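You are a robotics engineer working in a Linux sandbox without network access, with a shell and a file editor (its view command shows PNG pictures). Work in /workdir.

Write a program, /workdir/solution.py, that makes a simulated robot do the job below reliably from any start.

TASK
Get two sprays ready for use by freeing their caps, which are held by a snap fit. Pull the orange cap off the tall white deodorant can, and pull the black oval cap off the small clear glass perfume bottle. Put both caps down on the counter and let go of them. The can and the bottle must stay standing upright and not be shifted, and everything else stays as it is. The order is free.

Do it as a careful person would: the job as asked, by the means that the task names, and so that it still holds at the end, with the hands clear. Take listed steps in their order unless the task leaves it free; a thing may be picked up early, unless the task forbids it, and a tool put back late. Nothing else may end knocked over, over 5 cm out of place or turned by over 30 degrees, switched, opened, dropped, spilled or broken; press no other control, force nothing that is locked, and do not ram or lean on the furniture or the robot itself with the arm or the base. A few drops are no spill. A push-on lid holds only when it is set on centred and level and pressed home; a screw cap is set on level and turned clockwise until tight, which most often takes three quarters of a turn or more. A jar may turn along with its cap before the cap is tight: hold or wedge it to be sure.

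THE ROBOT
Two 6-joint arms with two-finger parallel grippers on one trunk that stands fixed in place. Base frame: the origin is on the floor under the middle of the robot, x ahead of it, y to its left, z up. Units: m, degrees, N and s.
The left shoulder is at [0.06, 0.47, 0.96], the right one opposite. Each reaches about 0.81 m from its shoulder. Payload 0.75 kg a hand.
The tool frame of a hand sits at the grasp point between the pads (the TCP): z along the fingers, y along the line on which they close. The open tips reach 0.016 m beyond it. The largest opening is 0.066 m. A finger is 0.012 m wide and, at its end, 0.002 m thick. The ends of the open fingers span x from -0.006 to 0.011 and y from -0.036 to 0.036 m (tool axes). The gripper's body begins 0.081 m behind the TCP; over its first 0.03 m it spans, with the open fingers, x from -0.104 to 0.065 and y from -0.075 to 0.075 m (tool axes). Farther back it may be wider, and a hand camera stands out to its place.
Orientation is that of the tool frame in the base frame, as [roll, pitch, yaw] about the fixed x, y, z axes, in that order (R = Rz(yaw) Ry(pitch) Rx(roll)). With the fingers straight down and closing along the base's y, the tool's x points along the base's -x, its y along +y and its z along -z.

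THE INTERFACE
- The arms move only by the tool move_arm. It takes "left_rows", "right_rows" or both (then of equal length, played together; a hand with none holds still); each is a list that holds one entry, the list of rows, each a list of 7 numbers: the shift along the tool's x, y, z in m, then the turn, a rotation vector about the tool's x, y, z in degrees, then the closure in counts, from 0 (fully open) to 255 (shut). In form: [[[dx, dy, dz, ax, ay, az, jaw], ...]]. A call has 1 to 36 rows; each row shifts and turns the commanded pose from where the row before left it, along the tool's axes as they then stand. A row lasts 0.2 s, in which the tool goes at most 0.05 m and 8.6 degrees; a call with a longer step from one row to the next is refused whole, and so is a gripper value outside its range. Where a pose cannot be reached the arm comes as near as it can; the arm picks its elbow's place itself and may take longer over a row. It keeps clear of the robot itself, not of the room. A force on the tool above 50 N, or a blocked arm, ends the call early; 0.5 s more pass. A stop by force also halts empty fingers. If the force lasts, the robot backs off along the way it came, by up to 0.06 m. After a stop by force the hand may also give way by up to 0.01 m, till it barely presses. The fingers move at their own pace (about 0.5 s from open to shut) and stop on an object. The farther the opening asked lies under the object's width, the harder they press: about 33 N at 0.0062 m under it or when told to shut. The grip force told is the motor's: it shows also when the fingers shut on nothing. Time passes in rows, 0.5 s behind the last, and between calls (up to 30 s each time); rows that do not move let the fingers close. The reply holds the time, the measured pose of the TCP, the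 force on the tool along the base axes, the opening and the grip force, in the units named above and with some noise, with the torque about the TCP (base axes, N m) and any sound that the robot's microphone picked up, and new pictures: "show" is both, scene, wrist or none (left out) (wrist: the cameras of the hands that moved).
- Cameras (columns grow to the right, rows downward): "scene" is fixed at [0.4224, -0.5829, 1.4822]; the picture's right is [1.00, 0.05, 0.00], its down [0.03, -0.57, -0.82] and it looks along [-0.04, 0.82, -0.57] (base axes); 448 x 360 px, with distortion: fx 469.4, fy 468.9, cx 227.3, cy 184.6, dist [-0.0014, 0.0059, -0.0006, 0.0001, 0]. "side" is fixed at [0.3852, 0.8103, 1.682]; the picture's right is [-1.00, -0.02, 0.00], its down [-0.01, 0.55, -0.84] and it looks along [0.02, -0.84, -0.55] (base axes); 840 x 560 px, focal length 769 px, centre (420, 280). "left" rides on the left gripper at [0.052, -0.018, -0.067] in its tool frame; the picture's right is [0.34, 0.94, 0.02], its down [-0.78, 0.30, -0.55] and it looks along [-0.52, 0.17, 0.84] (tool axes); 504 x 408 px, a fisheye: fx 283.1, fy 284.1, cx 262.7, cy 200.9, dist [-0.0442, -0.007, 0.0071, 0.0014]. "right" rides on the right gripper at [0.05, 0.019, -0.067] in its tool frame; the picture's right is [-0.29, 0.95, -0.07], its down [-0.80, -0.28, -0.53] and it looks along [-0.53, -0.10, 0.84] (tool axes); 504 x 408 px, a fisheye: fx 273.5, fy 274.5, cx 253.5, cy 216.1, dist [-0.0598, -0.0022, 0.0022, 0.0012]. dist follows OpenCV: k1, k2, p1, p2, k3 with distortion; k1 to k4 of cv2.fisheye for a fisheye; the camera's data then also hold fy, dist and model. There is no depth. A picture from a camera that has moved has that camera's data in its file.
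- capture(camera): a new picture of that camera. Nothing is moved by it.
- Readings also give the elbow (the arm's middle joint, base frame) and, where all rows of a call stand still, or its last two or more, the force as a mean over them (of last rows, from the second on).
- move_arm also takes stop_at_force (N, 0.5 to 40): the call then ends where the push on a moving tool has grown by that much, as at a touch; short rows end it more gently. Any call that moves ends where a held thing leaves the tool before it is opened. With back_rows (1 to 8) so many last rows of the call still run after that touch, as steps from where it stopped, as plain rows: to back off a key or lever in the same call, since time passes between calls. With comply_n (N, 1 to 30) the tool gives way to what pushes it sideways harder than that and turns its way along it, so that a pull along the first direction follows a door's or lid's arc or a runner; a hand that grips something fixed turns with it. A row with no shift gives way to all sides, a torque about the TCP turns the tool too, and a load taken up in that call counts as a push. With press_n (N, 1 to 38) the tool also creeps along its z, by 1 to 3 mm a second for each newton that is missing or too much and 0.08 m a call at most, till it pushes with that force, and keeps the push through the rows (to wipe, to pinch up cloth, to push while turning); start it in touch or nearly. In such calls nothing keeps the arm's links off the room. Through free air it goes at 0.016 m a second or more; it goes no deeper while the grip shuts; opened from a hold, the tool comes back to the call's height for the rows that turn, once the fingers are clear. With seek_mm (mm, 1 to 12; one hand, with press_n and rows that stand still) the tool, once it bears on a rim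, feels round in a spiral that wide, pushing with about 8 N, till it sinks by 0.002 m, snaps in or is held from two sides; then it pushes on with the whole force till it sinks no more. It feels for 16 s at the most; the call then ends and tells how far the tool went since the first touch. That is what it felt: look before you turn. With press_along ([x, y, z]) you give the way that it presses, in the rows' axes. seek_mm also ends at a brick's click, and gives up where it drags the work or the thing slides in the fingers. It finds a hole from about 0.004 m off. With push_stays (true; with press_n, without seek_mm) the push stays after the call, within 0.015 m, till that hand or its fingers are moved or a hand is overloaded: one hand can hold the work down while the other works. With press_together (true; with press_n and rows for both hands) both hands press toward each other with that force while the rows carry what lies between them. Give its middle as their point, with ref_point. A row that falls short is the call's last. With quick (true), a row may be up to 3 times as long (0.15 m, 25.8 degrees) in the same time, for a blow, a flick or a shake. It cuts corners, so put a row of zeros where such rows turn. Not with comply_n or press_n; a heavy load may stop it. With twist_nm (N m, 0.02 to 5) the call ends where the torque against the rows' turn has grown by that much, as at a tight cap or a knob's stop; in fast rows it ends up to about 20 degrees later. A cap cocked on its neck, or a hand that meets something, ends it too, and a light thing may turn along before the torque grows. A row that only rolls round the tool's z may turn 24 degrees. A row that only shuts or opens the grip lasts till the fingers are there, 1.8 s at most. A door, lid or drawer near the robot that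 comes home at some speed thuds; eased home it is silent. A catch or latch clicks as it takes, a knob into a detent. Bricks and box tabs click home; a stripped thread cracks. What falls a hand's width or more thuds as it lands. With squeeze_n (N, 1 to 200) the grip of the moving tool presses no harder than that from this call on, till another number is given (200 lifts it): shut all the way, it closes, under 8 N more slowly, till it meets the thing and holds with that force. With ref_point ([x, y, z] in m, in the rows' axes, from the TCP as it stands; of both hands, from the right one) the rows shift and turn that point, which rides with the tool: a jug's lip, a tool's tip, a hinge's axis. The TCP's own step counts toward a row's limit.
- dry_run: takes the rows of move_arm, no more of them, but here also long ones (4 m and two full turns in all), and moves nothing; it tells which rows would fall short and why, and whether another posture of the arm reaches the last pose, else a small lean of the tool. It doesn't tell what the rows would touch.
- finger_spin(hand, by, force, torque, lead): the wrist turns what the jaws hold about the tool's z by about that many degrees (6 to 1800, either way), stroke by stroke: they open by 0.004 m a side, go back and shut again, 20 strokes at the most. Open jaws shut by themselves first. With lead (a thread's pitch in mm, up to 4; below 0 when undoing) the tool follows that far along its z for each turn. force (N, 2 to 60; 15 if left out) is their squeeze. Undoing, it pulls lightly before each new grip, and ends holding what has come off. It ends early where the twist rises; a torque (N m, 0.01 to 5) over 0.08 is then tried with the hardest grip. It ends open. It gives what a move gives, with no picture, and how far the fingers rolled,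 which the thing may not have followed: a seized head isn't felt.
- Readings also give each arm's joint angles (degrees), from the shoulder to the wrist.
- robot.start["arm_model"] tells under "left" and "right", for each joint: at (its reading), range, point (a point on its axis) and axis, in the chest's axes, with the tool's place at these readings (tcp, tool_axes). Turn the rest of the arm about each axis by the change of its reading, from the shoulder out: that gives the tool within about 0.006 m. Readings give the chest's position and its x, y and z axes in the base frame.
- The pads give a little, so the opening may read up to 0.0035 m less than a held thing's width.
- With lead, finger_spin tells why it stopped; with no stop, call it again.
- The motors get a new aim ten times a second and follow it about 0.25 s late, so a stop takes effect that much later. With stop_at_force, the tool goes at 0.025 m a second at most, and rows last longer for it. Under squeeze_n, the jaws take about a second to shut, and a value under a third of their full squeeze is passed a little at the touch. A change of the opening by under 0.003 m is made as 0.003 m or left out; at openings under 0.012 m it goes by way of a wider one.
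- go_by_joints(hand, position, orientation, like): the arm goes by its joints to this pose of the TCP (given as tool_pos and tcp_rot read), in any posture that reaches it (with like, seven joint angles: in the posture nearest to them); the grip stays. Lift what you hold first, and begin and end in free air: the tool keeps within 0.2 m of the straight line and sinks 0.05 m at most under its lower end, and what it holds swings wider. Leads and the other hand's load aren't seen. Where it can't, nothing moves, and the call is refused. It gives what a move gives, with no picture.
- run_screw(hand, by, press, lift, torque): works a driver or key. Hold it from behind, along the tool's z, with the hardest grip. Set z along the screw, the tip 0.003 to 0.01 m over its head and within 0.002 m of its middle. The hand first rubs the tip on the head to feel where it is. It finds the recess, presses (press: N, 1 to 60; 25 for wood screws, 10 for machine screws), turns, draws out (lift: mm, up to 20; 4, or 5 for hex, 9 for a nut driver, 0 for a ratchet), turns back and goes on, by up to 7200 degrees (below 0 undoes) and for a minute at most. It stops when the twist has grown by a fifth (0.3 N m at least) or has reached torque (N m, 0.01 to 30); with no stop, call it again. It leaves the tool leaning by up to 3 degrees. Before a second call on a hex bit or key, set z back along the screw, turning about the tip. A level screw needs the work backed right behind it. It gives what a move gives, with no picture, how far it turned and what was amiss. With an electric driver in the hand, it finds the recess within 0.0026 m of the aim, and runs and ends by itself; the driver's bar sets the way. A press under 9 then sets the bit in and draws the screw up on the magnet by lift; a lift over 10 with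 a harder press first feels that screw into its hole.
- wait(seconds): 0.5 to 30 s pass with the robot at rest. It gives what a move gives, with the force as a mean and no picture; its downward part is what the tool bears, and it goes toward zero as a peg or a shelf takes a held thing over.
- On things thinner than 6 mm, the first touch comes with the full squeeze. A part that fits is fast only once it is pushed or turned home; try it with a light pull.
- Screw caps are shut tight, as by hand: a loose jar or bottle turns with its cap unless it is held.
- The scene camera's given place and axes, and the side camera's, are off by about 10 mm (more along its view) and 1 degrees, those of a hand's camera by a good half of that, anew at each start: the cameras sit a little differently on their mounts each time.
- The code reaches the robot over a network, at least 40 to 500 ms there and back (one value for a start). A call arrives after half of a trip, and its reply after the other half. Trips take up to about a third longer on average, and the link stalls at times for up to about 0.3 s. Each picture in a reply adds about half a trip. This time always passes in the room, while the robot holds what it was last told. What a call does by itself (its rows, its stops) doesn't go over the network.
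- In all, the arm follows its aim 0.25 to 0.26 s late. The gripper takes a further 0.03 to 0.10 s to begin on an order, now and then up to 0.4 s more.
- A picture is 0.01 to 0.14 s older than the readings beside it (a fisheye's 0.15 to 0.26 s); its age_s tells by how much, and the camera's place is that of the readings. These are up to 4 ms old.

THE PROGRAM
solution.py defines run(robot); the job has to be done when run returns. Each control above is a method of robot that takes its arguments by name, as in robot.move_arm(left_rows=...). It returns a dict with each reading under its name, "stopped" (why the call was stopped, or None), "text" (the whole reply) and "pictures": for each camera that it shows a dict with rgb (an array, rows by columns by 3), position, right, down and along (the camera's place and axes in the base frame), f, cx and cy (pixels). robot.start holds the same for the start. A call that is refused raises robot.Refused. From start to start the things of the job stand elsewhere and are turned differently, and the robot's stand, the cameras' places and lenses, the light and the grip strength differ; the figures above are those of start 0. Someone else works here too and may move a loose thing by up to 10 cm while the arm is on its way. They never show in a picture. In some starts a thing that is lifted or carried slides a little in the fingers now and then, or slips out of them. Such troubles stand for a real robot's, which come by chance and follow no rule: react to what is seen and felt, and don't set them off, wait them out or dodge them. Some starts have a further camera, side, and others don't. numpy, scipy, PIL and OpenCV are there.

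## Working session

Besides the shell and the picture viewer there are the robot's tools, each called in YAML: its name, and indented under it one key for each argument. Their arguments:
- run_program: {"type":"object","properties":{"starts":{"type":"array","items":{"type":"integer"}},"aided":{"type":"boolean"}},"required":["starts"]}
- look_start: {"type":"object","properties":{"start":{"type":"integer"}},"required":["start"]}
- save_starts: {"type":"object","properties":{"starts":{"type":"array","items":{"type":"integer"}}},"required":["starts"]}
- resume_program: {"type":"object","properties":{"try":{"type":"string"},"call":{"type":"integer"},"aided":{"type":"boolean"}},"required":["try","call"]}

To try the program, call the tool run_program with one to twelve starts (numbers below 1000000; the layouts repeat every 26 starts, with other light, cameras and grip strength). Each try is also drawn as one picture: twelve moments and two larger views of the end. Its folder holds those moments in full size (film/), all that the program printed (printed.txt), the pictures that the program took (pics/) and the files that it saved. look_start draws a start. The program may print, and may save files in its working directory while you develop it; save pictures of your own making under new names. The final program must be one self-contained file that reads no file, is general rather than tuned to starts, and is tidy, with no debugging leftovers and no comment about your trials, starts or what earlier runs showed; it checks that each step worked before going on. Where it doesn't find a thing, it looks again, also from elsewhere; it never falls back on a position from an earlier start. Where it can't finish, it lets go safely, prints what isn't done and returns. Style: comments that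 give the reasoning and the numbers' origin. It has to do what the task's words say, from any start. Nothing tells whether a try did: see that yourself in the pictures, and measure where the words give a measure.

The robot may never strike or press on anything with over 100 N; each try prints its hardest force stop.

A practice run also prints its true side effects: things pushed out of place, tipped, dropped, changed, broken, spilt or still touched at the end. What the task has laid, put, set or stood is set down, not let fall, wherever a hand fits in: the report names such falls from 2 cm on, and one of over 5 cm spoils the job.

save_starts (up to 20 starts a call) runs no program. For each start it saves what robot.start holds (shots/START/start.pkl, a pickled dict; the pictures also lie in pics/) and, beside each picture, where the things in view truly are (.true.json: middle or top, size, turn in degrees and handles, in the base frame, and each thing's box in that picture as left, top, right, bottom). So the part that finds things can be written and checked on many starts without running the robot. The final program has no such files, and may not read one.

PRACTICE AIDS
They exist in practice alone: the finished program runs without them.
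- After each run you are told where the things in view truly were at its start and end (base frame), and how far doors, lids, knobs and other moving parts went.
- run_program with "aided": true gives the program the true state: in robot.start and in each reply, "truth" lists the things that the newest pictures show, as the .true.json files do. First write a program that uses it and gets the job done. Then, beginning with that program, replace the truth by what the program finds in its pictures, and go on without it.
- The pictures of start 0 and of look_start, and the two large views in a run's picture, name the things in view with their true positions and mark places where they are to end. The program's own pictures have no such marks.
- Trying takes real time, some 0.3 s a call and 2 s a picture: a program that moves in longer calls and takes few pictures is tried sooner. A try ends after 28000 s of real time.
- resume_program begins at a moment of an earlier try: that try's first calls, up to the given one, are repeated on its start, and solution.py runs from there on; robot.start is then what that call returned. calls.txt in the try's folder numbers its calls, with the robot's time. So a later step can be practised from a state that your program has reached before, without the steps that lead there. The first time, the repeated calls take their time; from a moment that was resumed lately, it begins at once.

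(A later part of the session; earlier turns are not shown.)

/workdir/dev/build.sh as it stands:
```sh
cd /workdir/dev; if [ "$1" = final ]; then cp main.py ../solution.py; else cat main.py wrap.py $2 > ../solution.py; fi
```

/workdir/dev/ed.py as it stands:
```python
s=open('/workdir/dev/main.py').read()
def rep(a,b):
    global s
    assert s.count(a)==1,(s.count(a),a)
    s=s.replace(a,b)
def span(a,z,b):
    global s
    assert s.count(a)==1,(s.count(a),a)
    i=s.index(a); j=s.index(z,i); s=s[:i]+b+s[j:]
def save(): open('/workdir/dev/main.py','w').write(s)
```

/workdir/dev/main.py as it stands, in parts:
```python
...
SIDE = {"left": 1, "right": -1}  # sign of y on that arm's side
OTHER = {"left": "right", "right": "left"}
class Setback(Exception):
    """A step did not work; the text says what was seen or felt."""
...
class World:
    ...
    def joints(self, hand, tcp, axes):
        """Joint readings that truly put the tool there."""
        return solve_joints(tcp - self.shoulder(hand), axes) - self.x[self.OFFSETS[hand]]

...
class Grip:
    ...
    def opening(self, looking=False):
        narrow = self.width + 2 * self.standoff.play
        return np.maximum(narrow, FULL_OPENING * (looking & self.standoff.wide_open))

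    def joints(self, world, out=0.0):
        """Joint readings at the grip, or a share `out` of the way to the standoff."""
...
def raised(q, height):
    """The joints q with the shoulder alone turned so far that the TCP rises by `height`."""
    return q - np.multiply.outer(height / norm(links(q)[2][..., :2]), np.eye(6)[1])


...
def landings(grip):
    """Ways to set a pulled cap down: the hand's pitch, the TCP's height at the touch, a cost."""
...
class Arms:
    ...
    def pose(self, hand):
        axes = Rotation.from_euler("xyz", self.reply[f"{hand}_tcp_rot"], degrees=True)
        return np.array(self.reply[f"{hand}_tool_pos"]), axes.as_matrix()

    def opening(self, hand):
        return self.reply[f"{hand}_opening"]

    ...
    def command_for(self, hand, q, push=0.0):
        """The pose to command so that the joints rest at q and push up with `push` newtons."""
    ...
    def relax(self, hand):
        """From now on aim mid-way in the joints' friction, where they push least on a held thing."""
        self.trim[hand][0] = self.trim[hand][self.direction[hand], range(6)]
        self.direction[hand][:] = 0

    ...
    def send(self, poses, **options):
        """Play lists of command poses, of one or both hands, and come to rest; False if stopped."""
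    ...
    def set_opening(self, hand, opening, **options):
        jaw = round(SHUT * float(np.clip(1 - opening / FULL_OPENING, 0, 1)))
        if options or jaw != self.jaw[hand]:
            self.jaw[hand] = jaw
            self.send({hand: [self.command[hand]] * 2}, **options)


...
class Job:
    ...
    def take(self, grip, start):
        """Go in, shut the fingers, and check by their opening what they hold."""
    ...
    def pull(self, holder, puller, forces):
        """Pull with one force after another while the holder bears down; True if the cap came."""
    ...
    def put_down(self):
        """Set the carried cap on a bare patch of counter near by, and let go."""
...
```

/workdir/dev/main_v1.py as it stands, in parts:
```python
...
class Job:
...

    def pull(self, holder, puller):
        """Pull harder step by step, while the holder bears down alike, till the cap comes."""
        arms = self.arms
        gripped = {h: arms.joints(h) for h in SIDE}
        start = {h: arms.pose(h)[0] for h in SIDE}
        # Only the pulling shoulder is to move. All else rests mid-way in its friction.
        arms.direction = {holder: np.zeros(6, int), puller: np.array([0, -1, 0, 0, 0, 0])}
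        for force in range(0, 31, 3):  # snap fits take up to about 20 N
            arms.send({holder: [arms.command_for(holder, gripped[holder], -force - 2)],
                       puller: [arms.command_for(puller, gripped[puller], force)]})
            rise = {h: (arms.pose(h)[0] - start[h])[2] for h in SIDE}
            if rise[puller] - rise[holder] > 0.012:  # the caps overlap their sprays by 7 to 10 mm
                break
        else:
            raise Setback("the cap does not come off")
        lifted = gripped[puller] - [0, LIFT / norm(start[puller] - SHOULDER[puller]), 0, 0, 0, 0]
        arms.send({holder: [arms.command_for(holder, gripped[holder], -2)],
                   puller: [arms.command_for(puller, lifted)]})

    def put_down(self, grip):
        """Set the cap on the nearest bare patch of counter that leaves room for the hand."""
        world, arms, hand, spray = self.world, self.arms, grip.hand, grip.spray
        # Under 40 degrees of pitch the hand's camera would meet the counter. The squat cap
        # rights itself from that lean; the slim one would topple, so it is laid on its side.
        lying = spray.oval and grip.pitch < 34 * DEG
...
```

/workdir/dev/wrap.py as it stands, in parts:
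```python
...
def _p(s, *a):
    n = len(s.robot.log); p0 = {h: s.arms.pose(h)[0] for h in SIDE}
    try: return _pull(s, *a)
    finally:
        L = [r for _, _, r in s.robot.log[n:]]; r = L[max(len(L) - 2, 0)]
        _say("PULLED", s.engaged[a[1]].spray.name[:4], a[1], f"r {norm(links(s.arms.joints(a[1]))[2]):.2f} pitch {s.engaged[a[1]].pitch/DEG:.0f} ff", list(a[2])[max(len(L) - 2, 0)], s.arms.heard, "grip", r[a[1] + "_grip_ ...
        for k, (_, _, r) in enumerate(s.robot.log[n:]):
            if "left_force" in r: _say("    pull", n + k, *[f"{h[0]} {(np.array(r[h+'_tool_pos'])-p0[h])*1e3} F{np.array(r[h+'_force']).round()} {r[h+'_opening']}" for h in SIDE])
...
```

```bash
cd /workdir/dev && sed -n 420,860p main.py
```

```text
    way = np.r_[0, np.cumsum(norm(np.diff(flat[hull], axis=0)))]
    even = np.linspace(0, way[-1], 48, endpoint=False)
    rim = np.stack([np.interp(even, way, column) for column in shape[hull].T], 1)
    uv = view.project(rim + middle)
    normal = unit(np.roll(uv, -1, 0) - np.roll(uv, 1, 0))[:, ::-1] * [1, -1]
    return rim, uv, normal * np.sign(((uv - uv.mean(0)) * normal).sum())


def fit_cap(view, spray, middle, yaw, height):
    """Move the upright cap's outline onto the edges in the picture."""
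    x, expected = np.r_[middle, yaw], np.r_[middle[:2], height, yaw]
    prior = 1 / np.array([0.1, 0.1, 0.015, 0.7]) ** 2
    scale = view.focal[0] / norm(middle - view.position)  # px per m
    for reach in np.maximum(2, scale * np.array([5, 4, 3, 2, 2, 1.5, 1.5, 1.5]) / 1000):
        rim, uv, outward = cap_outline(view, spray.cap_shape @ turn(2, x[3]).T, x[:3])
        seen = view.shows(1.1 * rim + x[:3])
        if not spray.oval:
            # From below, the can's rim hides the cap's foot: it juts out by up to 13 mm.
            ray = x[:3] - spray.cap_half_height * UP - view.position
            seen &= rim[:, 2] + spray.cap_half_height >= 0.013 * ray[2] / norm(ray[:2])
        offset, fall = find_edges(view.likeness[spray], uv, outward, reach)
        sharp = (fall / 0.25).clip(0, 1) * seen
        moves = [*np.eye(3), np.cross(UP, rim) * spray.oval]
        rate = np.stack([((view.project(rim + x[:3] + 1e-4 * m) - uv) * outward).sum(1) / 1e-4
                         for m in moves], 1)
        weight = (sharp / 0.7 / (1 + (offset / (0.3 * reach)) ** 2)) ** 2
        information = rate.T @ (weight[:, None] * rate) + np.diag(prior)
        step = np.linalg.solve(information, rate.T @ (weight * offset) + prior * (expected - x))
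        x += step / max(1, norm(step[:3]) / 0.015, abs(step[3]) / 0.3)
    met = sharp * np.exp(-0.5 * (offset / max(0.5, 0.0005 * scale)) ** 2)
    return Sighting(view, x[:3], x[3], np.linalg.inv(information),
                    met.sum() / max(seen.sum(), 0.6 * len(seen)))


def find_caps(view, spray, middle, span, count):
    """Sightings of the cap within `span` of `middle`, the best first."""
    found = []
    for guess in cap_guesses(view, spray, middle - span, middle + span, count):
        fits = [fit_cap(view, spray, guess, yaw, middle[2])
                for yaw in np.arange(6 if spray.oval else 1) * 30 * DEG]
        found.append(max(fits, key=lambda s: s.match))
    found = [s for s in found if (abs(s.middle - middle) < span).all()]
    return sorted(found, key=lambda s: -s.match)


# ---------------------------------------------------------------- what is known

class World:
    """A Kalman filter over the arms' errors and the sprays' places, and the room they leave."""

    OFFSETS = {"left": slice(0, 6), "right": slice(6, 12)}  # true less read joint angles
    BASE = {"left": slice(12, 15), "right": slice(15, 18)}  # true less stated shoulder
    PLACE = {CAN: slice(18, 21), BOTTLE: slice(21, 24)}  # x, y, yaw of the wide way
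    COUNTER, ROOM_YAW = 24, 25
    CELL = 0.005
    MAP_X, MAP_Y = np.arange(0.2, 0.85, CELL), np.arange(-0.6, 0.6, CELL)

    def __init__(self):
        self.x = np.zeros(26)
        spread = np.zeros(26)
        for hand in SIDE:
            # Of the stated 2 to 6 degrees, most lies in the two roll joints.
            spread[self.OFFSETS[hand]] = np.array([1.1, 0.5, 0.6, 4, 1.2, 2.5]) * DEG
            spread[self.BASE[hand]] = 0.004
        # The usual height of a vanity top, as a wide first guess for the search.
        self.x[self.COUNTER], spread[self.COUNTER] = 0.86, 0.03
        spread[self.ROOM_YAW] = 10 * DEG
        self.covariance = np.diag(spread**2)
        self.mount = {}  # hand: camera's place and axes in the tool frame, and their quality
        self.located = set()
        self.bare = set()  # sprays whose cap is off
        self.laid = {}  # spray: where its cap lies
        self.free = self.to_clutter = None  # distance maps of the counter

    @property
    def counter(self):
        return self.x[self.COUNTER]

    def foot(self, spray):
        return np.r_[self.x[self.PLACE[spray]][:2], self.counter]

    def yaw(self, spray):
        return self.x[self.PLACE[spray]][2]

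    def shoulder(self, hand):
        return SHOULDER[hand] + self.x[self.BASE[hand]]

    def heading(self, hand, point):
        """Direction from an arm's shoulder to a point, seen from above."""
        d = point - self.shoulder(hand)
        return np.arctan2(d[..., 1], d[..., 0])

    def tool(self, hand, q, x=None):
        """True TCP and tool axes at the joint readings q."""
        x = self.x if x is None else x
        _, _, tcp, axes = links(q + x[self.OFFSETS[hand]])
        return tcp + SHOULDER[hand] + x[self.BASE[hand]], axes

    def joints(self, hand, tcp, axes):
        """Joint readings that truly put the tool there."""
        return solve_joints(tcp - self.shoulder(hand), axes) - self.x[self.OFFSETS[hand]]

    def camera(self, view, x=None):
        tcp, axes = self.tool(view.hand, view.joints, x)
        place, facing, _ = self.mount[view.hand]
        return tcp + axes @ place, axes @ facing

    def update(self, miss, noise):
        """Take in that miss(x) is zero within `noise`, unless that is five sigmas off."""
        now = miss(self.x)
        rate = np.stack([(miss(self.x + 1e-6 * e) - now) / 1e-6 for e in np.eye(len(self.x))], 1)
        inverse = np.linalg.inv(rate @ self.covariance @ rate.T + noise)
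        if now @ inverse @ now > 25:
            return False
        gain = self.covariance @ rate.T @ inverse
        self.x = self.x - gain @ now
        self.covariance = self.covariance - gain @ rate @ self.covariance
        self.covariance = (self.covariance + self.covariance.T) / 2
        return True

    def see_room(self, view):
        """Correct the arm's errors by the room's edges in a hand picture."""
        # Play and flex add about 0.1 degrees and half a millimetre from pose to pose.
        for part, drift in ((self.OFFSETS[view.hand], 0.05 * DEG), (self.BASE[view.hand], 0.0005)):
            self.covariance[part, part] += np.eye(part.stop - part.start) * drift**2
        view.position, view.axes = self.camera(view)
        to_room, noise = fit_room(view)
        seen = to_room @ view.axes
        self.update(lambda x: rotvec(turn(2, x[self.ROOM_YAW]) @ self.camera(view, x)[1] @ seen.T),
                    4 * noise + np.diag(np.array([0.35, 0.35, 1]) * DEG) ** 2)
        view.position, view.axes = self.camera(view)

    def see_cap(self, spray, sighting):
        """Take in a hand camera's sighting; False if the spray cannot be where it was."""
        view = sighting.view
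        line = sighting.middle - view.position

        def miss(x):
            position, axes = self.camera(view, x)
            change = axes @ view.axes.T
            *xy, yaw = x[self.PLACE[spray]]
            return np.r_[position + change @ line - [*xy, x[self.COUNTER] + spray.cap_middle],
                         half_turn(sighting.yaw + rotvec(change)[2] - yaw) * spray.oval]

        # Beyond the fit's own scatter: 0.3 degrees in bearing, 2 degrees in yaw, and half a
        # pixel in size, which makes 9 % in range for each metre of it.
        # An oval's outline fits its mirror image too, so a yaw that is far off counts little.
        yaw_noise = np.hypot(2 * DEG, miss(self.x)[3])
        noise = sighting.covariance + np.diag([0.005 * norm(line)] * 3 + [yaw_noise]) ** 2
        noise[:3, :3] += (0.09 * norm(line)) ** 2 * np.outer(line, line)
        return self.update(miss, noise / min(1, sighting.match / 0.85) ** 6)

    def relocate(self, spray, sightings):
        """Forget where the spray was, and start anew from these sightings."""
        part, yaws = self.PLACE[spray], np.array([s.yaw for s in sightings])
        self.x[part] = *sightings[0].middle[:2], min(yaws, key=lambda y: abs(half_turn(yaws - y)).sum())
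        self.covariance[part, :] = self.covariance[:, part] = 0
        self.covariance[part, part] = np.diag([0.05, 0.05, 5 * DEG]) ** 2
        self.located.add(spray)
        for sighting in sightings:
            self.see_cap(spray, sighting)

    def map_counter(self, views):
        """Find the bare counter: what looks plain and pale from more than one side."""
        cells = grid(self.MAP_X, self.MAP_Y, [self.counter]).reshape(len(self.MAP_X), -1, 3)
        to_spray = np.min([norm(cells - self.foot(s)) for s in self.located], 0)
        plain_votes, seen_votes = np.zeros((2,) + to_spray.shape)
        for view in views:
            seen = view.shows(cells)
            if (seen & (to_spray < 0.15)).sum() < 200:
                continue
            colour = np.log(sample(view.colour, view.project(cells)) + 0.05)
            colour -= np.percentile(colour[seen & (to_spray < 0.15)], 65, axis=0)
            light = colour.mean(-1)
            edge = cv2.morphologyEx(light, cv2.MORPH_GRADIENT, np.ones((3, 3)))
            plain_votes += seen & (np.ptp(colour, axis=-1) < 0.12) & (light > -0.3) & (edge < 0.2)
            seen_votes += seen
        plain = (plain_votes >= np.maximum(2, 0.3 * seen_votes)) | (to_spray < 0.035)
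        # Things lie behind the sprays; what isn't counter in front of them is the floor.
        behind = cells[..., 0] > min(self.foot(s)[0] for s in self.located)
        self.free, self.to_clutter = (self.CELL * cv2.distanceTransform(np.uint8(m), cv2.DIST_L2, 5)
                                      for m in (plain, plain | ~behind))

    def on_map(self, values, points):
        cell = (points[..., [1, 0]] - [self.MAP_Y[0], self.MAP_X[0]]) / self.CELL
        return sample(values, cell)

    def balls(self, hand, q, opening=FULL_OPENING, carrying=False):
        """Middles and radii of balls that cover the arm, the fingers first."""
        place, facing, _ = self.mount[hand]
        camera = np.r_[place - 0.008 * facing[:, 2], 0.013]  # a 16 mm cube behind its lens
        local = np.vstack([FINGER_BALLS, FINGER_BALLS * [1, -1, 1, 1], BODY_BALLS, camera]
                          + [[0, 0, 0, 0.025]] * carrying)
        elbow, wrist, tcp, axes = links(q + self.x[self.OFFSETS[hand]])
        spread = np.asarray(opening)[..., None] / 2 * axes[..., 1]
        elbow, wrist, tcp, spread = (p[..., None, :] for p in (elbow, wrist, tcp, spread))
        forearm = wrist + np.linspace(0, 1, 11)[:, None] * (elbow - wrist)
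        middles = np.concatenate([tcp + local[:, :3] @ axes.swapaxes(-1, -2), forearm], -2)
        middles[..., :FINGER_COUNT, :] += np.repeat([[1], [-1]], len(FINGER_BALLS), 0) * spread
        return middles + self.shoulder(hand), np.r_[local[:, 3], [0.03] * 9, 0.045, 0.05]

    def to_post(self, middles, radii, foot, radius, top):
        """Distance from each ball to an upright cylinder on the counter."""
        aside = norm(middles[..., :2] - foot[:2]) - radius
        return np.hypot(aside.clip(0), (middles[..., 2] - self.counter - top).clip(0)) - radii

    def to_spray(self, middles, radii, spray, wider=0.0):
        top = spray.bare_top if spray in self.bare else spray.cap_middle + spray.cap_half_height
        return self.to_post(middles, radii, self.foot(spray), spray.radius + wider, top)

    def gap(self, middles, radii, target=None):
        """Least distance from the balls to any thing; the fingers may straddle `target`."""
        gaps = [np.ones(middles.shape[:-1])]
        for spray in self.located:
            gaps.append(self.to_spray(middles, radii, spray))
            if spray is target:
                gaps[-1][..., :FINGER_COUNT] = 1
        gaps += [self.to_post(middles, radii, spot, 0.03, 0.045) for spot in self.laid.values()]
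        return np.min(gaps, 0).min(-1)

    def headroom(self, middles, radii):
        """Least height of the balls over the counter, and least distance to what lies on it."""
        height = middles[..., 2] - self.counter
        aside = 1.0 if self.to_clutter is None else self.on_map(self.to_clutter, middles)
        over = np.maximum(height - 0.045, 0)  # the brushes and the sponge are lower than that
        return (height - radii).min(-1), (np.hypot(aside, over) - radii).min(-1)


def ball_gap(a, b):
    """Least distance between two sets of balls."""
    (p, p_radii), (q, q_radii) = a, b
    square = (p**2).sum(-1)[..., None] + (q**2).sum(-1)[..., None, :] - 2 * p @ q.swapaxes(-1, -2)
    return (np.sqrt(abs(square)) - p_radii[:, None] - q_radii).min((-1, -2))


def crowding(gap, ample, least):
    """A cost that is 0 for an ample gap, 1 at the least one, and endless below that."""
    return np.where(gap >= least, (np.maximum(ample - gap, 0) / (ample - least)) ** 2, np.inf)


# ---------------------------------------------------------------- planning

class Standoff(NamedTuple):
    """Where a hand waits, with the cap in view, before it goes in."""
    back: float
    rise: float
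    dip: float  # how much steeper it points
    play: float = 0.007  # between each finger and the spray on the way in: thrice the aim's error
    wide_open: bool = True  # while it looks


# Steeper standoffs keep the wrist of a stretched arm bent. Those from above, and at last the
# narrow ones, serve where the other spray leaves no room behind or beside the hand.
STANDOFFS = (Standoff(0.06, 0, 0), Standoff(0.06, 0, 12 * DEG), Standoff(0.06, 0, 24 * DEG),
             Standoff(0.03, 0.03, 0), Standoff(0.03, 0.03, 12 * DEG), Standoff(0.012, 0.04, 6 * DEG),
             Standoff(0.06, 0, 0, 0.003, False), Standoff(0.04, 0.02, 0, 0.003, False))
NEAR = 0.7  # share of the way out to the standoff at which the hand has its last look
LIFT = 0.04  # how far the pulling hand rises with the cap


@dataclass
class Grip:
    """How a hand takes a spray. The numbers may be arrays, to weigh many grips at once."""
    hand: str
    spray: Spray
    pulling: bool  # takes the cap, as against the body
    standoff: Standoff
    heading: float  # from the bottle's wide way; for the can, from the base's x
    pitch: float
    height: float
    short: float  # how far toward the fingertips the spray's axis lies

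    @property
    def width(self):
        narrow, wide = self.spray.cap_widths if self.pulling else self.spray.body_widths
        return np.hypot(narrow * np.cos(self.heading), wide * np.sin(self.heading))

    def opening(self, looking=False):
        narrow = self.width + 2 * self.standoff.play
        return np.maximum(narrow, FULL_OPENING * (looking & self.standoff.wide_open))

    def joints(self, world, out=0.0):
        """Joint readings at the grip, or a share `out` of the way to the standoff."""
        back, rise, dip = self.standoff[:3]
        if not self.spray.oval:
            rise = np.maximum(rise, self.spray.bare_top - self.height)  # else the rim hides the cap
        axes = pointing(self.heading + world.yaw(self.spray) * self.spray.oval, self.pitch + out * dip)
        tcp = (world.foot(self.spray) + np.multiply.outer(self.height + out * rise, UP)
               - PAD_X * axes[..., 0] - np.asarray(self.short + out * back)[..., None] * axes[..., 2])
        return world.joints(self.hand, tcp, axes)

    def balls(self, world):
        return world.balls(self.hand, self.joints(world), self.width)


def raised(q, height):
    """The joints q with the shoulder alone turned so far that the TCP rises by `height`."""
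    return q - np.multiply.outer(height / norm(links(q)[2][..., :2]), np.eye(6)[1])


def grip_costs(world, grips):
    """What speaks against each grip and its way in: tight gaps, straight joints, a poor hold."""
    shares = np.array([1, NEAR, 0.5, 0.3, 0.15, 0])
    way = np.stack([grips.joints(world, out) for out in shares], 1)
    way = np.concatenate([way, raised(way[:, -1:], LIFT * grips.pulling)], 1)
    usable = in_range(way).all(1) & (abs(np.diff(way, axis=1)).max((1, 2)) < 35 * DEG)
    cost = np.where(usable, 3 * (grips.short / 0.01).clip(0) ** 2, np.inf)
    if not usable.any():
        return cost
    way = way[usable]
    opening = grips.opening(np.r_[shares, 0][:, None] >= NEAR).T[usable]
    middles, radii = world.balls(grips.hand, way, opening)
    over_counter, to_clutter = (g.min(1) for g in world.headroom(middles, radii))
    cost[usable] += (8 * crowding(world.gap(middles, radii, grips.spray).min(1), 0.035, 0)
                     + 3 * crowding(over_counter, 0.02, 0.006)
                     + 4 * crowding(to_clutter, 0.015, -0.03)
                     + crowding(way[..., 4].min(1), 25 * DEG, 0)
                     + crowding(way[..., 2].min(1), 35 * DEG, CROOK) + 0.1 * abs(way[:, -1, 3]))
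    askew = grips.spray.oval * np.sin(grips.heading) ** 2  # flat things sit best by their faces
    if grips.pulling:
        # A steep hand can stand the cap up afterwards. The black cap's edges taper upward.
        high = grips.height - min(grips.spray.pull_heights)
        return cost + crowding(grips.pitch, 44 * DEG, -10 * DEG) + (1 + 60 * high) * (1 + 3 * askew)
    return cost + 0.5 * askew + 5 * grips.height


def pair_cost(balls, other_balls):
    return 6 * crowding(ball_gap(balls, other_balls), 0.022, 0.003)


def shorts(spray, pulling):
    """Depths of grip to choose from. Any deeper on the orange cap, the tips would pinch the can."""
    return [0.009] if pulling and not spray.oval else [0, 0.004, 0.007, 0.01, 0.014]


def good_grips(world, spray, hand, pulling, count=800):
    """The cheapest grips of one hand: their costs, the grips, and the arm's balls at each."""
    radial = world.heading(hand, world.foot(spray)) - world.yaw(spray) * spray.oval
    if spray.oval and not pulling:
        headings = np.arange(4) * 90 * DEG  # square to the glass, or the grip would turn it
    else:
        headings = radial + np.sinh(np.linspace(-2, 2, 61)) * 22 * DEG  # finest straight ahead
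    pitches = np.arange(-4, 73, 4) if pulling else np.arange(0, 45, 2 if spray.oval else 6)
    table = grid(headings, pitches * DEG, spray.pull_heights if pulling else spray.hold_heights,
                 shorts(spray, pulling))
    costs = np.array([grip_costs(world, Grip(hand, spray, pulling, standoff, *table.T)) + 0.2 * rank
                      for rank, standoff in enumerate(STANDOFFS)])
    best = [k for k in np.argsort(costs.min(0))[:count] if np.isfinite(costs[:, k].min())]
    return (costs.min(0)[best],
            [Grip(hand, spray, pulling, STANDOFFS[costs[:, k].argmin()], *table[k]) for k in best],
            Grip(hand, spray, pulling, STANDOFFS[0], *table[best].T).balls(world))


def plan_grips(world, spray):
    """The best pair of a holding and a pulling grip."""
    least, best = np.inf, None
    for hand in SIDE:
        hold_costs, holds, (middles, radii) = good_grips(world, spray, hand, False)
        if not holds:
            continue
        pull_costs, pulls, pull_balls = good_grips(world, spray, OTHER[hand], True)
        for cost, hold, hold_middles in zip(hold_costs, holds, middles):
            if not pulls or cost + pull_costs[0] >= least:
                break
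            total = cost + pull_costs + pair_cost(pull_balls, (hold_middles, radii))
            if total.min() < least:
                least, best = total.min(), (hold, pulls[total.argmin()])
    if best is None:
        raise Setback(f"the two hands cannot both get at the {spray.name} where it stands")
    return best


def refine(world, grip, partner):
    """The best grip in nearly the same posture, now that the spray's place is known better."""
    leeway = np.arange(-4, 5) * DEG * (grip.pulling or not grip.spray.oval)
    headings, depths = grid(grip.heading + leeway, shorts(grip.spray, grip.pulling)).T
    grips = replace(grip, heading=headings, short=depths)
    cost = grip_costs(world, grips) + pair_cost(grips.balls(world), partner.balls(world))
    k = cost.argmin()
    return replace(grip, heading=headings[k], short=depths[k]) if cost[k] < np.inf else grip


def clearance(world, balls, other_arm):
    """Least distance from an arm's balls to anything, with a bonus where heights alone count."""
    over_counter, to_clutter = world.headroom(*balls)
    to_wall = (0.70 - balls[0][..., 0] - balls[1]).min(-1)  # tall things stand along the wall
    return np.min([world.gap(*balls), ball_gap(balls, other_arm), over_counter + 0.01,
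                   to_clutter + 0.02, to_wall], 0)


def plan_route(world, hand, start, goal, other_arm, opening):
    """Joint waypoints from start to goal that keep clear of the things and the other arm.

    Either end may first be raised, drawn in or swung aside; the cheapest such way wins.
    """
    def room(q):
        return clearance(world, world.balls(hand, q, opening), other_arm)

    def cost(a, b):
        near = crowding(room(subdivide([a, b], 0.01)), 0.06, least)
        return distance(a, b) * (1 + 20 * near.mean()) if np.isfinite(near).all() else np.inf

    least = min(0.02, room(np.array([start, goal])).min() - 0.003)
    detours = np.array([[swing, -rise - fold, 1.6 * fold, 0, 0, 0] for swing, rise, fold
                        in grid([0, -3, 3, -10, 10], [0, 6, 14, 28], [0, 10, 25])]) * DEG
    firsts, lasts = ([(cost(end, end + d), end + d) for d in detours
                      if not d.any() or in_range(end + d, 4 * DEG)] for end in (start, goal))
    pairs = sorted(((a + b, distance(p, q), p, q) for (a, p), (b, q)
                    in itertools.product(firsts, lasts)), key=lambda pair: pair[0] + pair[1])
    best, route = np.inf, None
    for ends, shortest, p, q in pairs:
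        if ends + shortest >= best:
            break
        total = ends + cost(p, q)
        if total < best:
            best, route = total, [p, q, goal]
    if route is None:
        raise Setback(f"the {hand} arm has no clear way")
    return route


def landings(grip):
    """Ways to set a pulled cap down: the hand's pitch, the TCP's height at the touch, a cost."""
    spray = grip.spray
    cap = spray.cap_shape + (spray.cap_middle - grip.height) * UP
    cap = cap @ pointing(grip.heading, grip.pitch) + [PAD_X, 0, grip.short]
    # Under 38 degrees of pitch the hand's camera would meet the counter. The squat cap
    # rights itself from that lean. The slim one stands up to 10 degrees; beyond that it
    # ends on its side, and the more gently the flatter it is laid.
    leans = np.arange(0, 91, 15) * DEG * spray.oval
    for pitch in np.unique(np.clip(grip.pitch + leans, 38 * DEG, 90 * DEG)):
        lean = pitch - grip.pitch
        yield (pitch, -(cap @ pointing(0, pitch)[2]).min(),
               (0.3 + 1.5 * np.cos(lean)) * (spray.oval and lean > 10.5 * DEG))


def plan_put_down(world, hand, start, other_arm, opening, ways):
    """TCP and tool axes at which to leave a cap, and the joints above that spot.

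    The cap goes level to over the spot and then straight down: by a short way over the
    counter, so that it would not end on the floor if it slipped.
```

```bash
cd /workdir/dev && sed -n 860,1310p main.py
```

```text
    counter, so that it would not end on the floor if it slipped.
    """
    tcp, held = world.tool(hand, start)
    x, y, way, radial = grid(world.MAP_X[::3], world.MAP_Y[::3], range(len(ways)), [0, 0.5, 1]).T
    pitch, height, cost = np.array(ways)[way.astype(int)].T
    spots = np.c_[x, y, world.counter + height]
    heading = np.arctan2(-held[0, 1], held[1, 1])
    axes = pointing(heading + radial * (world.heading(hand, spots) - heading), pitch)
    low, high = (world.joints(hand, p, axes) for p in (spots, np.c_[x, y, np.full(len(x), tcp[2])]))
    cost += (10 * norm((spots - tcp)[:, :2]) + 4 * crowding(world.on_map(world.free, spots), 0.09, 0.03)
             + crowding(low[:, 2], 50 * DEG, CROOK) + 0.3 * abs(high - start).max(1))
    for waiting in world.located - world.bare:
        cost += 2 * crowding(norm(spots - world.foot(waiting)), 0.2, 0)
    usable = np.flatnonzero(in_range(low) & in_range(high) & np.isfinite(cost))
    least, best = np.inf, None
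    tightest = min(0.012, clearance(world, world.balls(hand, start, opening, True), other_arm) - 0.002)
    for k in sorted(usable, key=lambda k: cost[k]):
        if cost[k] >= least:
            break
        middles, radii = world.balls(hand, subdivide([start, high[k], low[k]], 0.015), opening, True)
        room = np.minimum(world.gap(middles, radii), ball_gap((middles, radii), other_arm))
        total = (cost[k] + 3 * crowding(room, 0.04, tightest).mean()
                 + 4 * crowding(room[-1], 0.06, 0.02))
        if total < least:
            least, best = total, k
    if best is None:
        raise Setback("no bare patch of counter is in reach")
    return spots[best], axes[best], high[best]


# ---------------------------------------------------------------- moving

class Arms:
    """Drives the soft arms along joint waypoints, leading each joint by its expected lag."""

    def __init__(self, robot):
        self.robot = robot
        self.reply = robot.start
        self.heard = ""
        self.jaw = dict.fromkeys(SIDE, OPEN)
        self.command = {h: self.pose(h) for h in SIDE}
        self.adrift = set(SIDE)  # arms whose commanded pose is known only roughly
        self.direction = {h: np.zeros(6, int) for h in SIDE}
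        # What the lag model misses, learnt for each direction (0, 1, -1) and joint.
        self.trim = {h: np.zeros((3, 6)) for h in SIDE}

    def pose(self, hand):
        axes = Rotation.from_euler("xyz", self.reply[f"{hand}_tcp_rot"], degrees=True)
        return np.array(self.reply[f"{hand}_tool_pos"]), axes.as_matrix()

    def opening(self, hand):
        return self.reply[f"{hand}_opening"]

    def joints(self, hand):
        """Joint readings, mirrored to one convention and refined by the finer TCP reading."""
        q = np.delete(self.reply[f"{hand}_joint angles"], 2) * DEG
        q[[0, 3, 5]] *= -SIDE[hand]
        rate = link_rates(q)[2]
        miss = self.pose(hand)[0] - SHOULDER[hand] - links(q)[2]
        return q + rate @ np.linalg.solve(rate.T @ rate + 0.01 * np.eye(3), miss)

    def command_for(self, hand, q, push=0.0):
        """The pose to command so that the joints rest at q and push up with `push` newtons."""
        direction = self.direction[hand]
        lead = self.trim[hand][direction, range(6)] - lag(q, direction)
        strain = push * link_rates(q)[2][:, 2] / STIFFNESS
        strain[:3] /= max(1, abs(strain[1]) / MOST_STRAIN)  # beyond that, the wrist does the work
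        _, _, tcp, axes = links(q + lead + strain)
        return tcp + SHOULDER[hand], axes

    def relax(self, hand):
        """From now on aim mid-way in the joints' friction, where they push least on a held thing."""
        self.trim[hand][0] = self.trim[hand][self.direction[hand], range(6)]
        self.direction[hand][:] = 0

    def anchor(self, hand):
        """Rise a little to an absolute pose: rows count from the command, which can't be read."""
        tcp, axes = self.command_for(hand, raised(self.joints(hand), 0.02))
        self.reply = self.robot.go_by_joints(
            hand=hand, position=tcp.tolist(), like=self.reply[f"{hand}_joint angles"],
            orientation=Rotation.from_matrix(axes).as_euler("xyz", degrees=True).tolist())
        self.command[hand] = tcp, axes
        self.trim[hand][:] = 0
        self.adrift.discard(hand)

    def send(self, poses, **options):
        """Play lists of command poses, of one or both hands, and come to rest; False if stopped."""
        rows = {h: [] for h in poses}
        for targets in zip(*poses.values()):
            steps = {h: (self.command[h][1].T @ (tcp - self.command[h][0]),
                         rotvec(self.command[h][1].T @ axes)) for h, (tcp, axes) in zip(poses, targets)}
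            # A row may go 0.05 m and 8.6 degrees.
            parts = 1 + int(max(max(norm(s) / 0.045, norm(r) / (8 * DEG)) for s, r in steps.values()))
            for h, (shift, spin) in steps.items():
                rows[h] += [np.r_[rotmat(-spin * k / parts) @ shift / parts, spin / DEG / parts]
                            for k in range(parts)]
            self.command.update(zip(poses, targets))
        rows = {h: [r.tolist() + [self.jaw[h]] for r in rows[h] + [np.zeros(6)] * 2] for h in rows}
        for first in range(0, max(map(len, rows.values())), 36):
            self.reply = self.robot.move_arm(
                **{f"{h}_rows": [rows[h][first:first + 36]] for h in rows}, **options)
            self.heard += self.reply.get("heard") or ""
            if self.reply["stopped"]:
                if "now the measured" in self.reply["stopped"]:
                    self.command, self.adrift = {h: self.pose(h) for h in SIDE}, set(SIDE)
                return False
        return True

    def follow(self, hand, waypoints, pace=0.03):
        """Go through joint waypoints by about `pace` metres a row.

        Friction alone can trip the force limit of a stretched arm, so after a stop the
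        arm goes on more slowly, but only as long as it gets anywhere.
        """
        start = self.joints(hand)
        way = subdivide([start, *waypoints], pace)
        poses = []
        for here, there in zip(way, way[1:]):
            moving = abs(there - here) > 0.08 * DEG
            self.direction[hand][moving] = np.sign(there - here)[moving]
            poses.append(self.command_for(hand, there))
        if self.send({hand: poses}):
            return
        here, why = self.joints(hand), self.reply["stopped"]
        if "force" not in why or distance(start, here) < 0.003 or pace < 0.004:
            raise Setback(f"the {hand} arm was {why}")
        done = norm(way[:-1] - here).argmin()
        self.follow(hand, way[done + 1:], pace / 1.5)

    def settle(self, hand, goal, within):
        """Correct until the TCP is within these level (along, across) and upright distances."""
        for tries_left in range(5, -1, -1):
            q = self.joints(hand)
            (_, _, tcp, axes), (_, _, goal_tcp, goal_axes) = links(q), links(goal)
            miss, closing = goal_tcp - tcp, goal_axes[:, 1]
            excess = abs(np.array([np.cross(closing, UP), closing, UP]) @ miss) / within
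            if excess.max() < 1 or not tries_left:
                return excess.max()
            # Position counts far more than turn here; the damping spares a stretched elbow.
            _, _, shift_rate, turn_rate = link_rates(q)
            rate = np.c_[shift_rate, 0.04 * turn_rate]
            change = rate @ np.linalg.solve(rate.T @ rate + 0.03**2 * np.eye(6),
                                            np.r_[miss, 0.04 * rotvec(goal_axes @ axes.T)])
            direction = self.direction[hand]
            self.trim[hand][direction, range(6)] += (0.8 * change).clip(-0.7 * DEG, 0.7 * DEG)
            moving = abs(change) * norm(shift_rate) > 0.0007
            direction[moving] = np.sign(change[moving])
            self.send({hand: [self.command_for(hand, goal)]})

    def set_opening(self, hand, opening, **options):
        jaw = round(SHUT * float(np.clip(1 - opening / FULL_OPENING, 0, 1)))
        if options or jaw != self.jaw[hand]:
            self.jaw[hand] = jaw
            self.send({hand: [self.command[hand]] * 2}, **options)


# ---------------------------------------------------------------- the job

# Where a hand looks over the counter from: x, y toward its own side, heading toward the
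# middle and pitch in degrees. At LOOKOUT_Z the fingertips clear the can by 10 cm.
LOOKOUTS = ((0.33, 0.11, 10, 60), (0.33, 0.27, 35, 62), (0.43, 0.22, 55, 66),
            (0.30, 0.20, -15, 65), (0.42, 0.36, 75, 60), (0.28, 0.33, 20, 75))
LOOKOUT_Z = 1.21
# Pulls in N at the motors. The first is no harder than needed. Pads creep under a long
# load, so a cap on which they slide is taken anew and tugged briskly.
PULLS = (range(9, 46, 4), (12, 36), (12, 44), (12, 44))
ATTEMPTS = 3


class Job:
    def __init__(self, robot):
        self.robot = robot
        self.arms = Arms(robot)
        self.world = World()
        self.carried = None  # the hand with a loose cap, its spray, and the ways to set it down
        self.engaged = {}  # hand: the grip whose spray is between its fingers

    # -- looking

    def arm_balls(self, hand):
        return self.world.balls(hand, self.arms.joints(hand), self.arms.opening(hand))

    def view(self, camera):
        """A new picture with the robot masked out; that of a hand also calibrates its arm."""
        view = View(self.robot.capture(camera=camera)["pictures"][camera])
        if camera in SIDE:
            world, opening = self.world, self.arms.opening(camera)
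            view.hand, view.joints = camera, self.arms.joints(camera)
            if opening > FULL_OPENING - 0.0005 and world.mount[camera][2] < 0.9:
                mounts = world.mount[camera], fit_mount(view, *self.arms.pose(camera))
                world.mount[camera] = max(mounts, key=lambda mount: mount[2])
            world.see_room(view)
            tcp, axes = world.tool(camera, view.joints)
            finger = np.vstack([*FINGER_EDGES, [-0.03, 0.042, -0.07], [0.025, 0.07, -0.05]])
            finger[:, 1] -= (FULL_OPENING - opening) / 2
            for side in (1, -1):
                view.hide(tcp + finger * [1, side, 1] @ axes.T)
        for hand in SIDE.keys() - {camera}:
            view.hide_balls(*self.arm_balls(hand))
        return view

    def survey(self):
        """Find the capped sprays: where the sightings from several sides agree best."""
        world = self.world
        sightings = {spray: [] for spray in SPRAYS if spray not in world.bare}
        views, agreed = [], {}
        for number in range(len(LOOKOUTS)):
            for hand in SIDE:
                self.go_to_lookout(hand, number)
            cameras = self.robot.start["pictures"] if number % 2 else SIDE
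            for view in map(self.view, cameras):
                views.append(view)
                for spray, found in sightings.items():
                    # The box spans all of the counter that the arms can work on.
                    middle = np.array([0.5, 0, world.counter + spray.cap_middle])
                    found += [s for s in find_caps(view, spray, middle, np.array([0.25, 0.5, 0.04]), 3)
                              if s.match > 0.6]
            agreed = {spray: self.agreeing(found) for spray, found in sightings.items()}
            if number and all(agreed.values()):
                break
        for spray, group in agreed.items():
            if group:
                world.relocate(spray, group)
        if world.located:
            world.map_counter(views)

    @staticmethod
    def agreeing(sightings):
        """The hand cameras' part of the strongest group of sightings at one place."""
        groups = [[t for t in sightings if norm(t.middle - s.middle) < 0.04] for s in sightings]
        groups = [g for g in groups if len({id(s.view) for s in g}) > 1]
        best = max(groups, key=lambda g: sum(s.match - 0.55 for s in g), default=[])
        close = sorted((s for s in best if s.view.hand), key=lambda s: -s.match)
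        return close if close and close[0].match > 0.72 else []

    def sight(self, spray, views):
        """Find the cap again; False if it doesn't show. Raises if it shows only elsewhere."""
        world = self.world
        expected = world.foot(spray) + spray.cap_middle * UP
        for span, count, enough in ((0.025, 1, 0.6), (0.14, 3, 0.8)):
            found = [s for view in views
                     for s in find_caps(view, spray, expected, np.array([span, span, 0.025]), count)[:1]]
            if sum(s.match > enough and world.see_cap(spray, s) for s in found):
                return True
        if any(s.match > 0.8 for s in found):
            world.relocate(spray, [max(found, key=lambda s: s.match)])
            raise Setback(f"the {spray.name} is no longer where it was")
        return False

    def loose_sprays(self):
        """The capped sprays that no hand holds: someone may move them at any time."""
        busy = self.world.bare | {grip.spray for grip in self.engaged.values()}
        return [spray for spray in SPRAYS if spray in self.world.located - busy]

    # -- going places

    def travel(self, hand, goal, wary=False):
        """Go to these joints; if `wary`, look again before coming within 10 cm of a loose spray."""
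        world, arms = self.world, self.arms
        if not in_range(goal, 4 * DEG):
            raise Setback(f"the {hand} arm does not reach")
        start = arms.joints(hand)
        route = plan_route(world, hand, start, goal, self.arm_balls(OTHER[hand]), arms.opening(hand))
        way = subdivide([start, *route], 0.025)[1:]
        near = [world.to_spray(*world.balls(hand, way), spray, 0.1).min(1) < 0.01
                for spray in self.loose_sprays() * wary]
        for number, leg in enumerate(np.split(way, sorted({n.argmax() for n in near if n.any()}))):
            if number:
                views = [self.view(h) for h in SIDE if h not in self.engaged]
                for spray in self.loose_sprays():
                    self.sight(spray, views)
            if len(leg):
                arms.follow(hand, leg)

    def go_to_lookout(self, hand, number=1):
        x, y, heading, pitch = LOOKOUTS[number]
        goal = solve_joints(np.array([x, y * SIDE[hand], LOOKOUT_Z]) - SHOULDER[hand],
                            pointing(-heading * SIDE[hand] * DEG, pitch * DEG))
        if distance(self.arms.joints(hand), goal) > 0.04:
            self.travel(hand, goal)
        if hand in self.arms.adrift:
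            self.arms.anchor(hand)
        self.arms.set_opening(hand, FULL_OPENING)

    def slide(self, grip, start, end):
        """Move slowly along a grip's way in, between two shares of the standoff."""
        way = [grip.joints(self.world, out) for out in np.linspace(start, end, 5)[1:]]
        if not in_range(np.array(way), 4 * DEG).all():
            raise Setback(f"the {grip.hand} arm does not reach")
        self.arms.follow(grip.hand, way, pace=0.012)
        return way[-1]

    def line_up(self, grip, partner):
        """Bring the hand before the spray, sight the cap from two distances and refine the grip."""
        self.arms.set_opening(grip.hand, grip.opening(looking=True))
        self.travel(grip.hand, grip.joints(self.world, 1), wary=True)
        if not self.sight(grip.spray, [self.view(grip.hand)]):
            raise Setback(f"the {grip.hand} hand does not see the cap of the {grip.spray.name}")
        grip = refine(self.world, grip, partner)
        self.slide(grip, 1, NEAR)
        self.sight(grip.spray, [self.view(grip.hand)])
        return refine(self.world, grip, partner)

    def take(self, grip, start):
        """Go in, shut the fingers, and check by their opening what they hold."""
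        arms, hand = self.arms, grip.hand
        arms.set_opening(hand, grip.opening())
        self.engaged[hand] = grip
        goal = self.slide(grip, start, 0)
        # Off to one side, the fingers would drag the spray; too high, they get the cap's taper.
        upright = 0.0015 if grip.pulling and not grip.spray.oval else 0.003
        if arms.settle(hand, goal, (0.003, 0.001, upright)) > 3:
            raise Setback(f"the {hand} hand does not get to its place at the {grip.spray.name}")
        arms.set_opening(hand, 0, squeeze_n=7)  # under 8 N the fingers close slowly
        arms.set_opening(hand, 0, squeeze_n=200)
        # The pads give by up to 3.5 mm, and a thin cap by about as much.
        if not -0.007 < arms.opening(hand) - grip.width < 0.002:
            raise Setback(f"the {hand} hand shut to {arms.opening(hand)} m at the {grip.spray.name}")

    def withdraw(self, hand):
        grip = self.engaged.pop(hand)
        self.arms.set_opening(hand, grip.opening())
        self.slide(grip, 0, 1)

    # -- the steps

    def pull(self, holder, puller, forces):
        """Pull with one force after another while the holder bears down; True if the cap came."""
        arms = self.arms
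        gripped = {h: arms.joints(h) for h in SIDE}
        before = {h: (arms.pose(h)[0][2], arms.opening(h)) for h in SIDE}
        for hand in SIDE:
            arms.relax(hand)
        arms.heard = ""
        for force in forces:
            # The pulling arm's gears swallow a good quarter of the force.
            arms.send({holder: [arms.command_for(holder, gripped[holder], -0.75 * force - 3)],
                       puller: [arms.command_for(puller, gripped[puller], force)]})
            risen = {h: arms.pose(h)[0][2] - before[h][0] for h in SIDE}
            firm = risen[holder] > -0.004 and all(arms.opening(h) > before[h][1] - 0.0006 for h in SIDE)
            # A cap pops and jumps. Sliding pads creep, and close as the cap tapers.
            freed = "pop" in arms.heard or (firm and risen[puller] - risen[holder] > 0.015)
            if freed or risen[puller] - risen[holder] > 0.004:
                break
        gripped[puller] = arms.joints(puller)
        easing = np.linspace(force, 0, 5)[1:]
        arms.send({holder: [arms.command_for(holder, gripped[holder], -0.75 * f - 3) for f in easing],
                   puller: [arms.command_for(puller, gripped[puller], f * (not freed)) for f in easing]})
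        return freed

    def put_down(self):
        """Set the carried cap on a bare patch of counter near by, and let go."""
        world, arms = self.world, self.arms
        hand, spray, ways = self.carried
        width = arms.opening(hand)
        if width < 0.008:  # half of the slimmer cap
            self.carried = None
            raise Setback(f"the cap of the {spray.name} has slipped out of the fingers")
        spot, axes, above = plan_put_down(world, hand, arms.joints(hand), self.arm_balls(OTHER[hand]),
                                          width, ways)
        arms.follow(hand, [above, world.joints(hand, spot + 0.02 * UP, axes)], pace=0.02)
        # The force reading is too rough for a touch: the counter is where the hand stops sinking.
        ground = arms.pose(hand)[0][2] - 0.02
        for rest in np.arange(0.012, -0.02, -0.003):
            arms.send({hand: [arms.command_for(hand, world.joints(hand, spot + rest * UP, axes))]})
            if arms.pose(hand)[0][2] - ground - rest > 0.003 + max(rest, 0) / 2:
                break
        arms.set_opening(hand, width + 0.005)  # by a hair first, so that the cap settles
        arms.set_opening(hand, width + 0.025)
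        self.carried = None
        world.laid[spray] = spot
        arms.follow(hand, [world.joints(hand, spot - 0.03 * axes[:, 2] + 0.03 * UP, axes)], pace=0.012)

    def uncap(self, spray):
        world = self.world
        if spray not in world.located:
            raise Setback(f"the {spray.name} is not to be seen")
        hold, pull = plan_grips(world, spray)
        # The puller takes its bearings first: later the dark holder stands behind the cap.
        self.go_to_lookout(hold.hand)
        pull = self.line_up(pull, hold)
        self.slide(pull, NEAR, 1)
        self.go_to_lookout(pull.hand)
        hold = self.line_up(refine(world, hold, pull), pull)
        self.take(hold, NEAR)
        pull = refine(world, pull, hold)
        self.arms.set_opening(pull.hand, pull.opening())
        self.travel(pull.hand, pull.joints(world, 1), wary=True)
        pull = refine(world, pull, hold)
        for forces in PULLS:
            self.take(pull, 1)
            if self.pull(hold.hand, pull.hand, forces):
                break
            self.withdraw(pull.hand)
        else:
            raise Setback(f"the fingers keep sliding on the cap of the {spray.name}")
        self.carried = pull.hand, spray, list(landings(self.engaged.pop(pull.hand)))
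        world.bare.add(spray)
        q = self.arms.joints(pull.hand)
        risen = (links(q)[2] - links(pull.joints(world))[2])[2]
        self.arms.follow(pull.hand, [raised(q, max(0, LIFT - risen))], pace=0.008)

    def clear_hands(self):
        """Put down what is carried, let go of the spray, the holder last, and lift both hands."""
        if self.carried:
            self.put_down()
        for grip in sorted(self.engaged.values(), key=lambda grip: not grip.pulling):
            if OTHER[grip.hand] not in self.engaged:
                self.go_to_lookout(OTHER[grip.hand])
            self.withdraw(grip.hand)
        for hand in SIDE:
            self.go_to_lookout(hand)

    def attempt(self, step, *args):
        """Run a step and tell whether it worked."""
        try:
            step(*args)
        except (Setback, self.robot.Refused) as trouble:
            print(f"Setback: {trouble}.")
            return False
        return True

    def run(self):
        for hand in SIDE:
            view = View(self.robot.start["pictures"][hand])
            self.world.mount[hand] = fit_mount(view, *self.arms.pose(hand))
        for hand in SIDE:
            self.arms.anchor(hand)
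        all_well = False
        for spray in SPRAYS * ATTEMPTS:
            if spray in self.world.bare:
                continue
            all_well = (all_well or self.attempt(self.survey)) and self.attempt(self.uncap, spray)
            if not any(self.attempt(self.clear_hands) for _ in range(ATTEMPTS)):
                print("Not done: the hands are not clear.")
                break
        for spray in SPRAYS:
            if spray not in self.world.bare:
                print(f"Not done: the cap is still on the {spray.name}.")
            elif spray not in self.world.laid:
                print(f"Not done: the cap of the {spray.name} is off, but was not put on the counter.")


def run(robot):
    Job(robot).run()
```

```bash
cd /workdir/dev && cp main.py main_v3.py && cat > e.py <<'EOF'
from ed import *
span('    def pull(self, holder, puller, forces):', '    def put_down(self):', '''    def pull(self, holder, puller):
        """Pull harder and harder until the cap pops; gives how far the pads slid up it."""
        arms = self.arms
        gripped = {h: arms.joints(h) for h in SIDE}
        height, width = arms.pose(puller)[0][2], arms.opening(puller)
        arms.relax(puller)
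        arms.heard, slid = "", 0.0
        for force in PULLS:
            # The pulling arm's gears swallow a good quarter of the force.
            push = np.clip(0.75 * force + 3, *PUSHES)
            arms.send({holder: [arms.command_for(holder, gripped[holder], -push)],
                       puller: [arms.command_for(puller, raised(gripped[puller], slid), force)]})
            if "pop" in arms.heard:
                break
            # Pads that slide mostly catch again, as long as they are under the cap's dome.
            slid = arms.pose(puller)[0][2] - height
            if slid > 0.016 or arms.opening(puller) < width - 0.0033:
                break
        arms.lean({holder: -PUSHES[0], puller: 0})
        if "pop" not in arms.heard:
            raise Setback(f"the cap has not come off; the fingers slid by {slid:.3f} m")
        return slid

''')
span('        for forces in PULLS:', '        world.bare.add(spray)', '''        self.take(pull, 1)
        slid = self.pull(hold.hand, pull.hand)
        del self.engaged[pull.hand]
        self.carried = pull.hand, spray, list(landings(replace(pull, height=pull.height + slid)))
''')
span('# Pulls in N at the motors.', 'ATTEMPTS = 3', '''# Forces in N at the motors. Push fits take up to 20 N, and the gears' friction as much again.
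PULLS = range(9, 46, 3)
PUSHES = (10, 22)  # the holder's: enough to steady the spray; more, and it slides down the can
''')
rep('''        arms.set_opening(hand, 0, squeeze_n=7)''', '''        if grip.pulling:
            arms.lean({OTHER[hand]: -PUSHES[0]})
        arms.set_opening(hand, 0, squeeze_n=7)''')
rep('''        grip = self.engaged.pop(hand)
        self.arms.set_opening''', '''        grip = self.engaged.pop(hand)
        self.arms.lean({hand: 0})
        self.arms.set_opening''')
rep('''    def anchor(self, hand):''', '''    def lean(self, pushes):
        """Let these hands stay where they are, each pushing up with so many newtons."""
        for hand in pushes:
            self.relax(hand)
        self.send({h: [self.command_for(h, self.joints(h), push)] for h, push in pushes.items()})

    def anchor(self, hand):''')
save()
EOF
python3 e.py
python3 - <<'EOF'
s=open('/workdir/dev/wrap.py').read()
s=s.replace('list(a[2])[max(len(L) - 2, 0)]','list(PULLS)[max(len(L) - 2, 0)]')
open('/workdir/dev/wrap.py','w').write(s)
EOF
sh build.sh dev; cat show.sh pulls.sh
```

```text
# usage: show.sh pattern run...
p="$1"; shift
for r in "$@"; do for d in /workdir/runs/$r; do echo "== $(basename $d)"; grep -E "$p" $d/dbg.txt | cut -c1-230; done; done
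for d in /workdir/runs/$1; do grep -E "TRIAL|PULLED|    pull|Error|setback|stopped" $d/dbg.txt | sed -E 's/ +/ /g; s/\[ /[/g; s/holder drift.*//' | sed -E "s/^ pull ([0-9]+) l .[^F]* ([-0-9.]+) ?. F[^]]*. [0-9.]+ r/\1 \2/" | cut -c1-170; done
```

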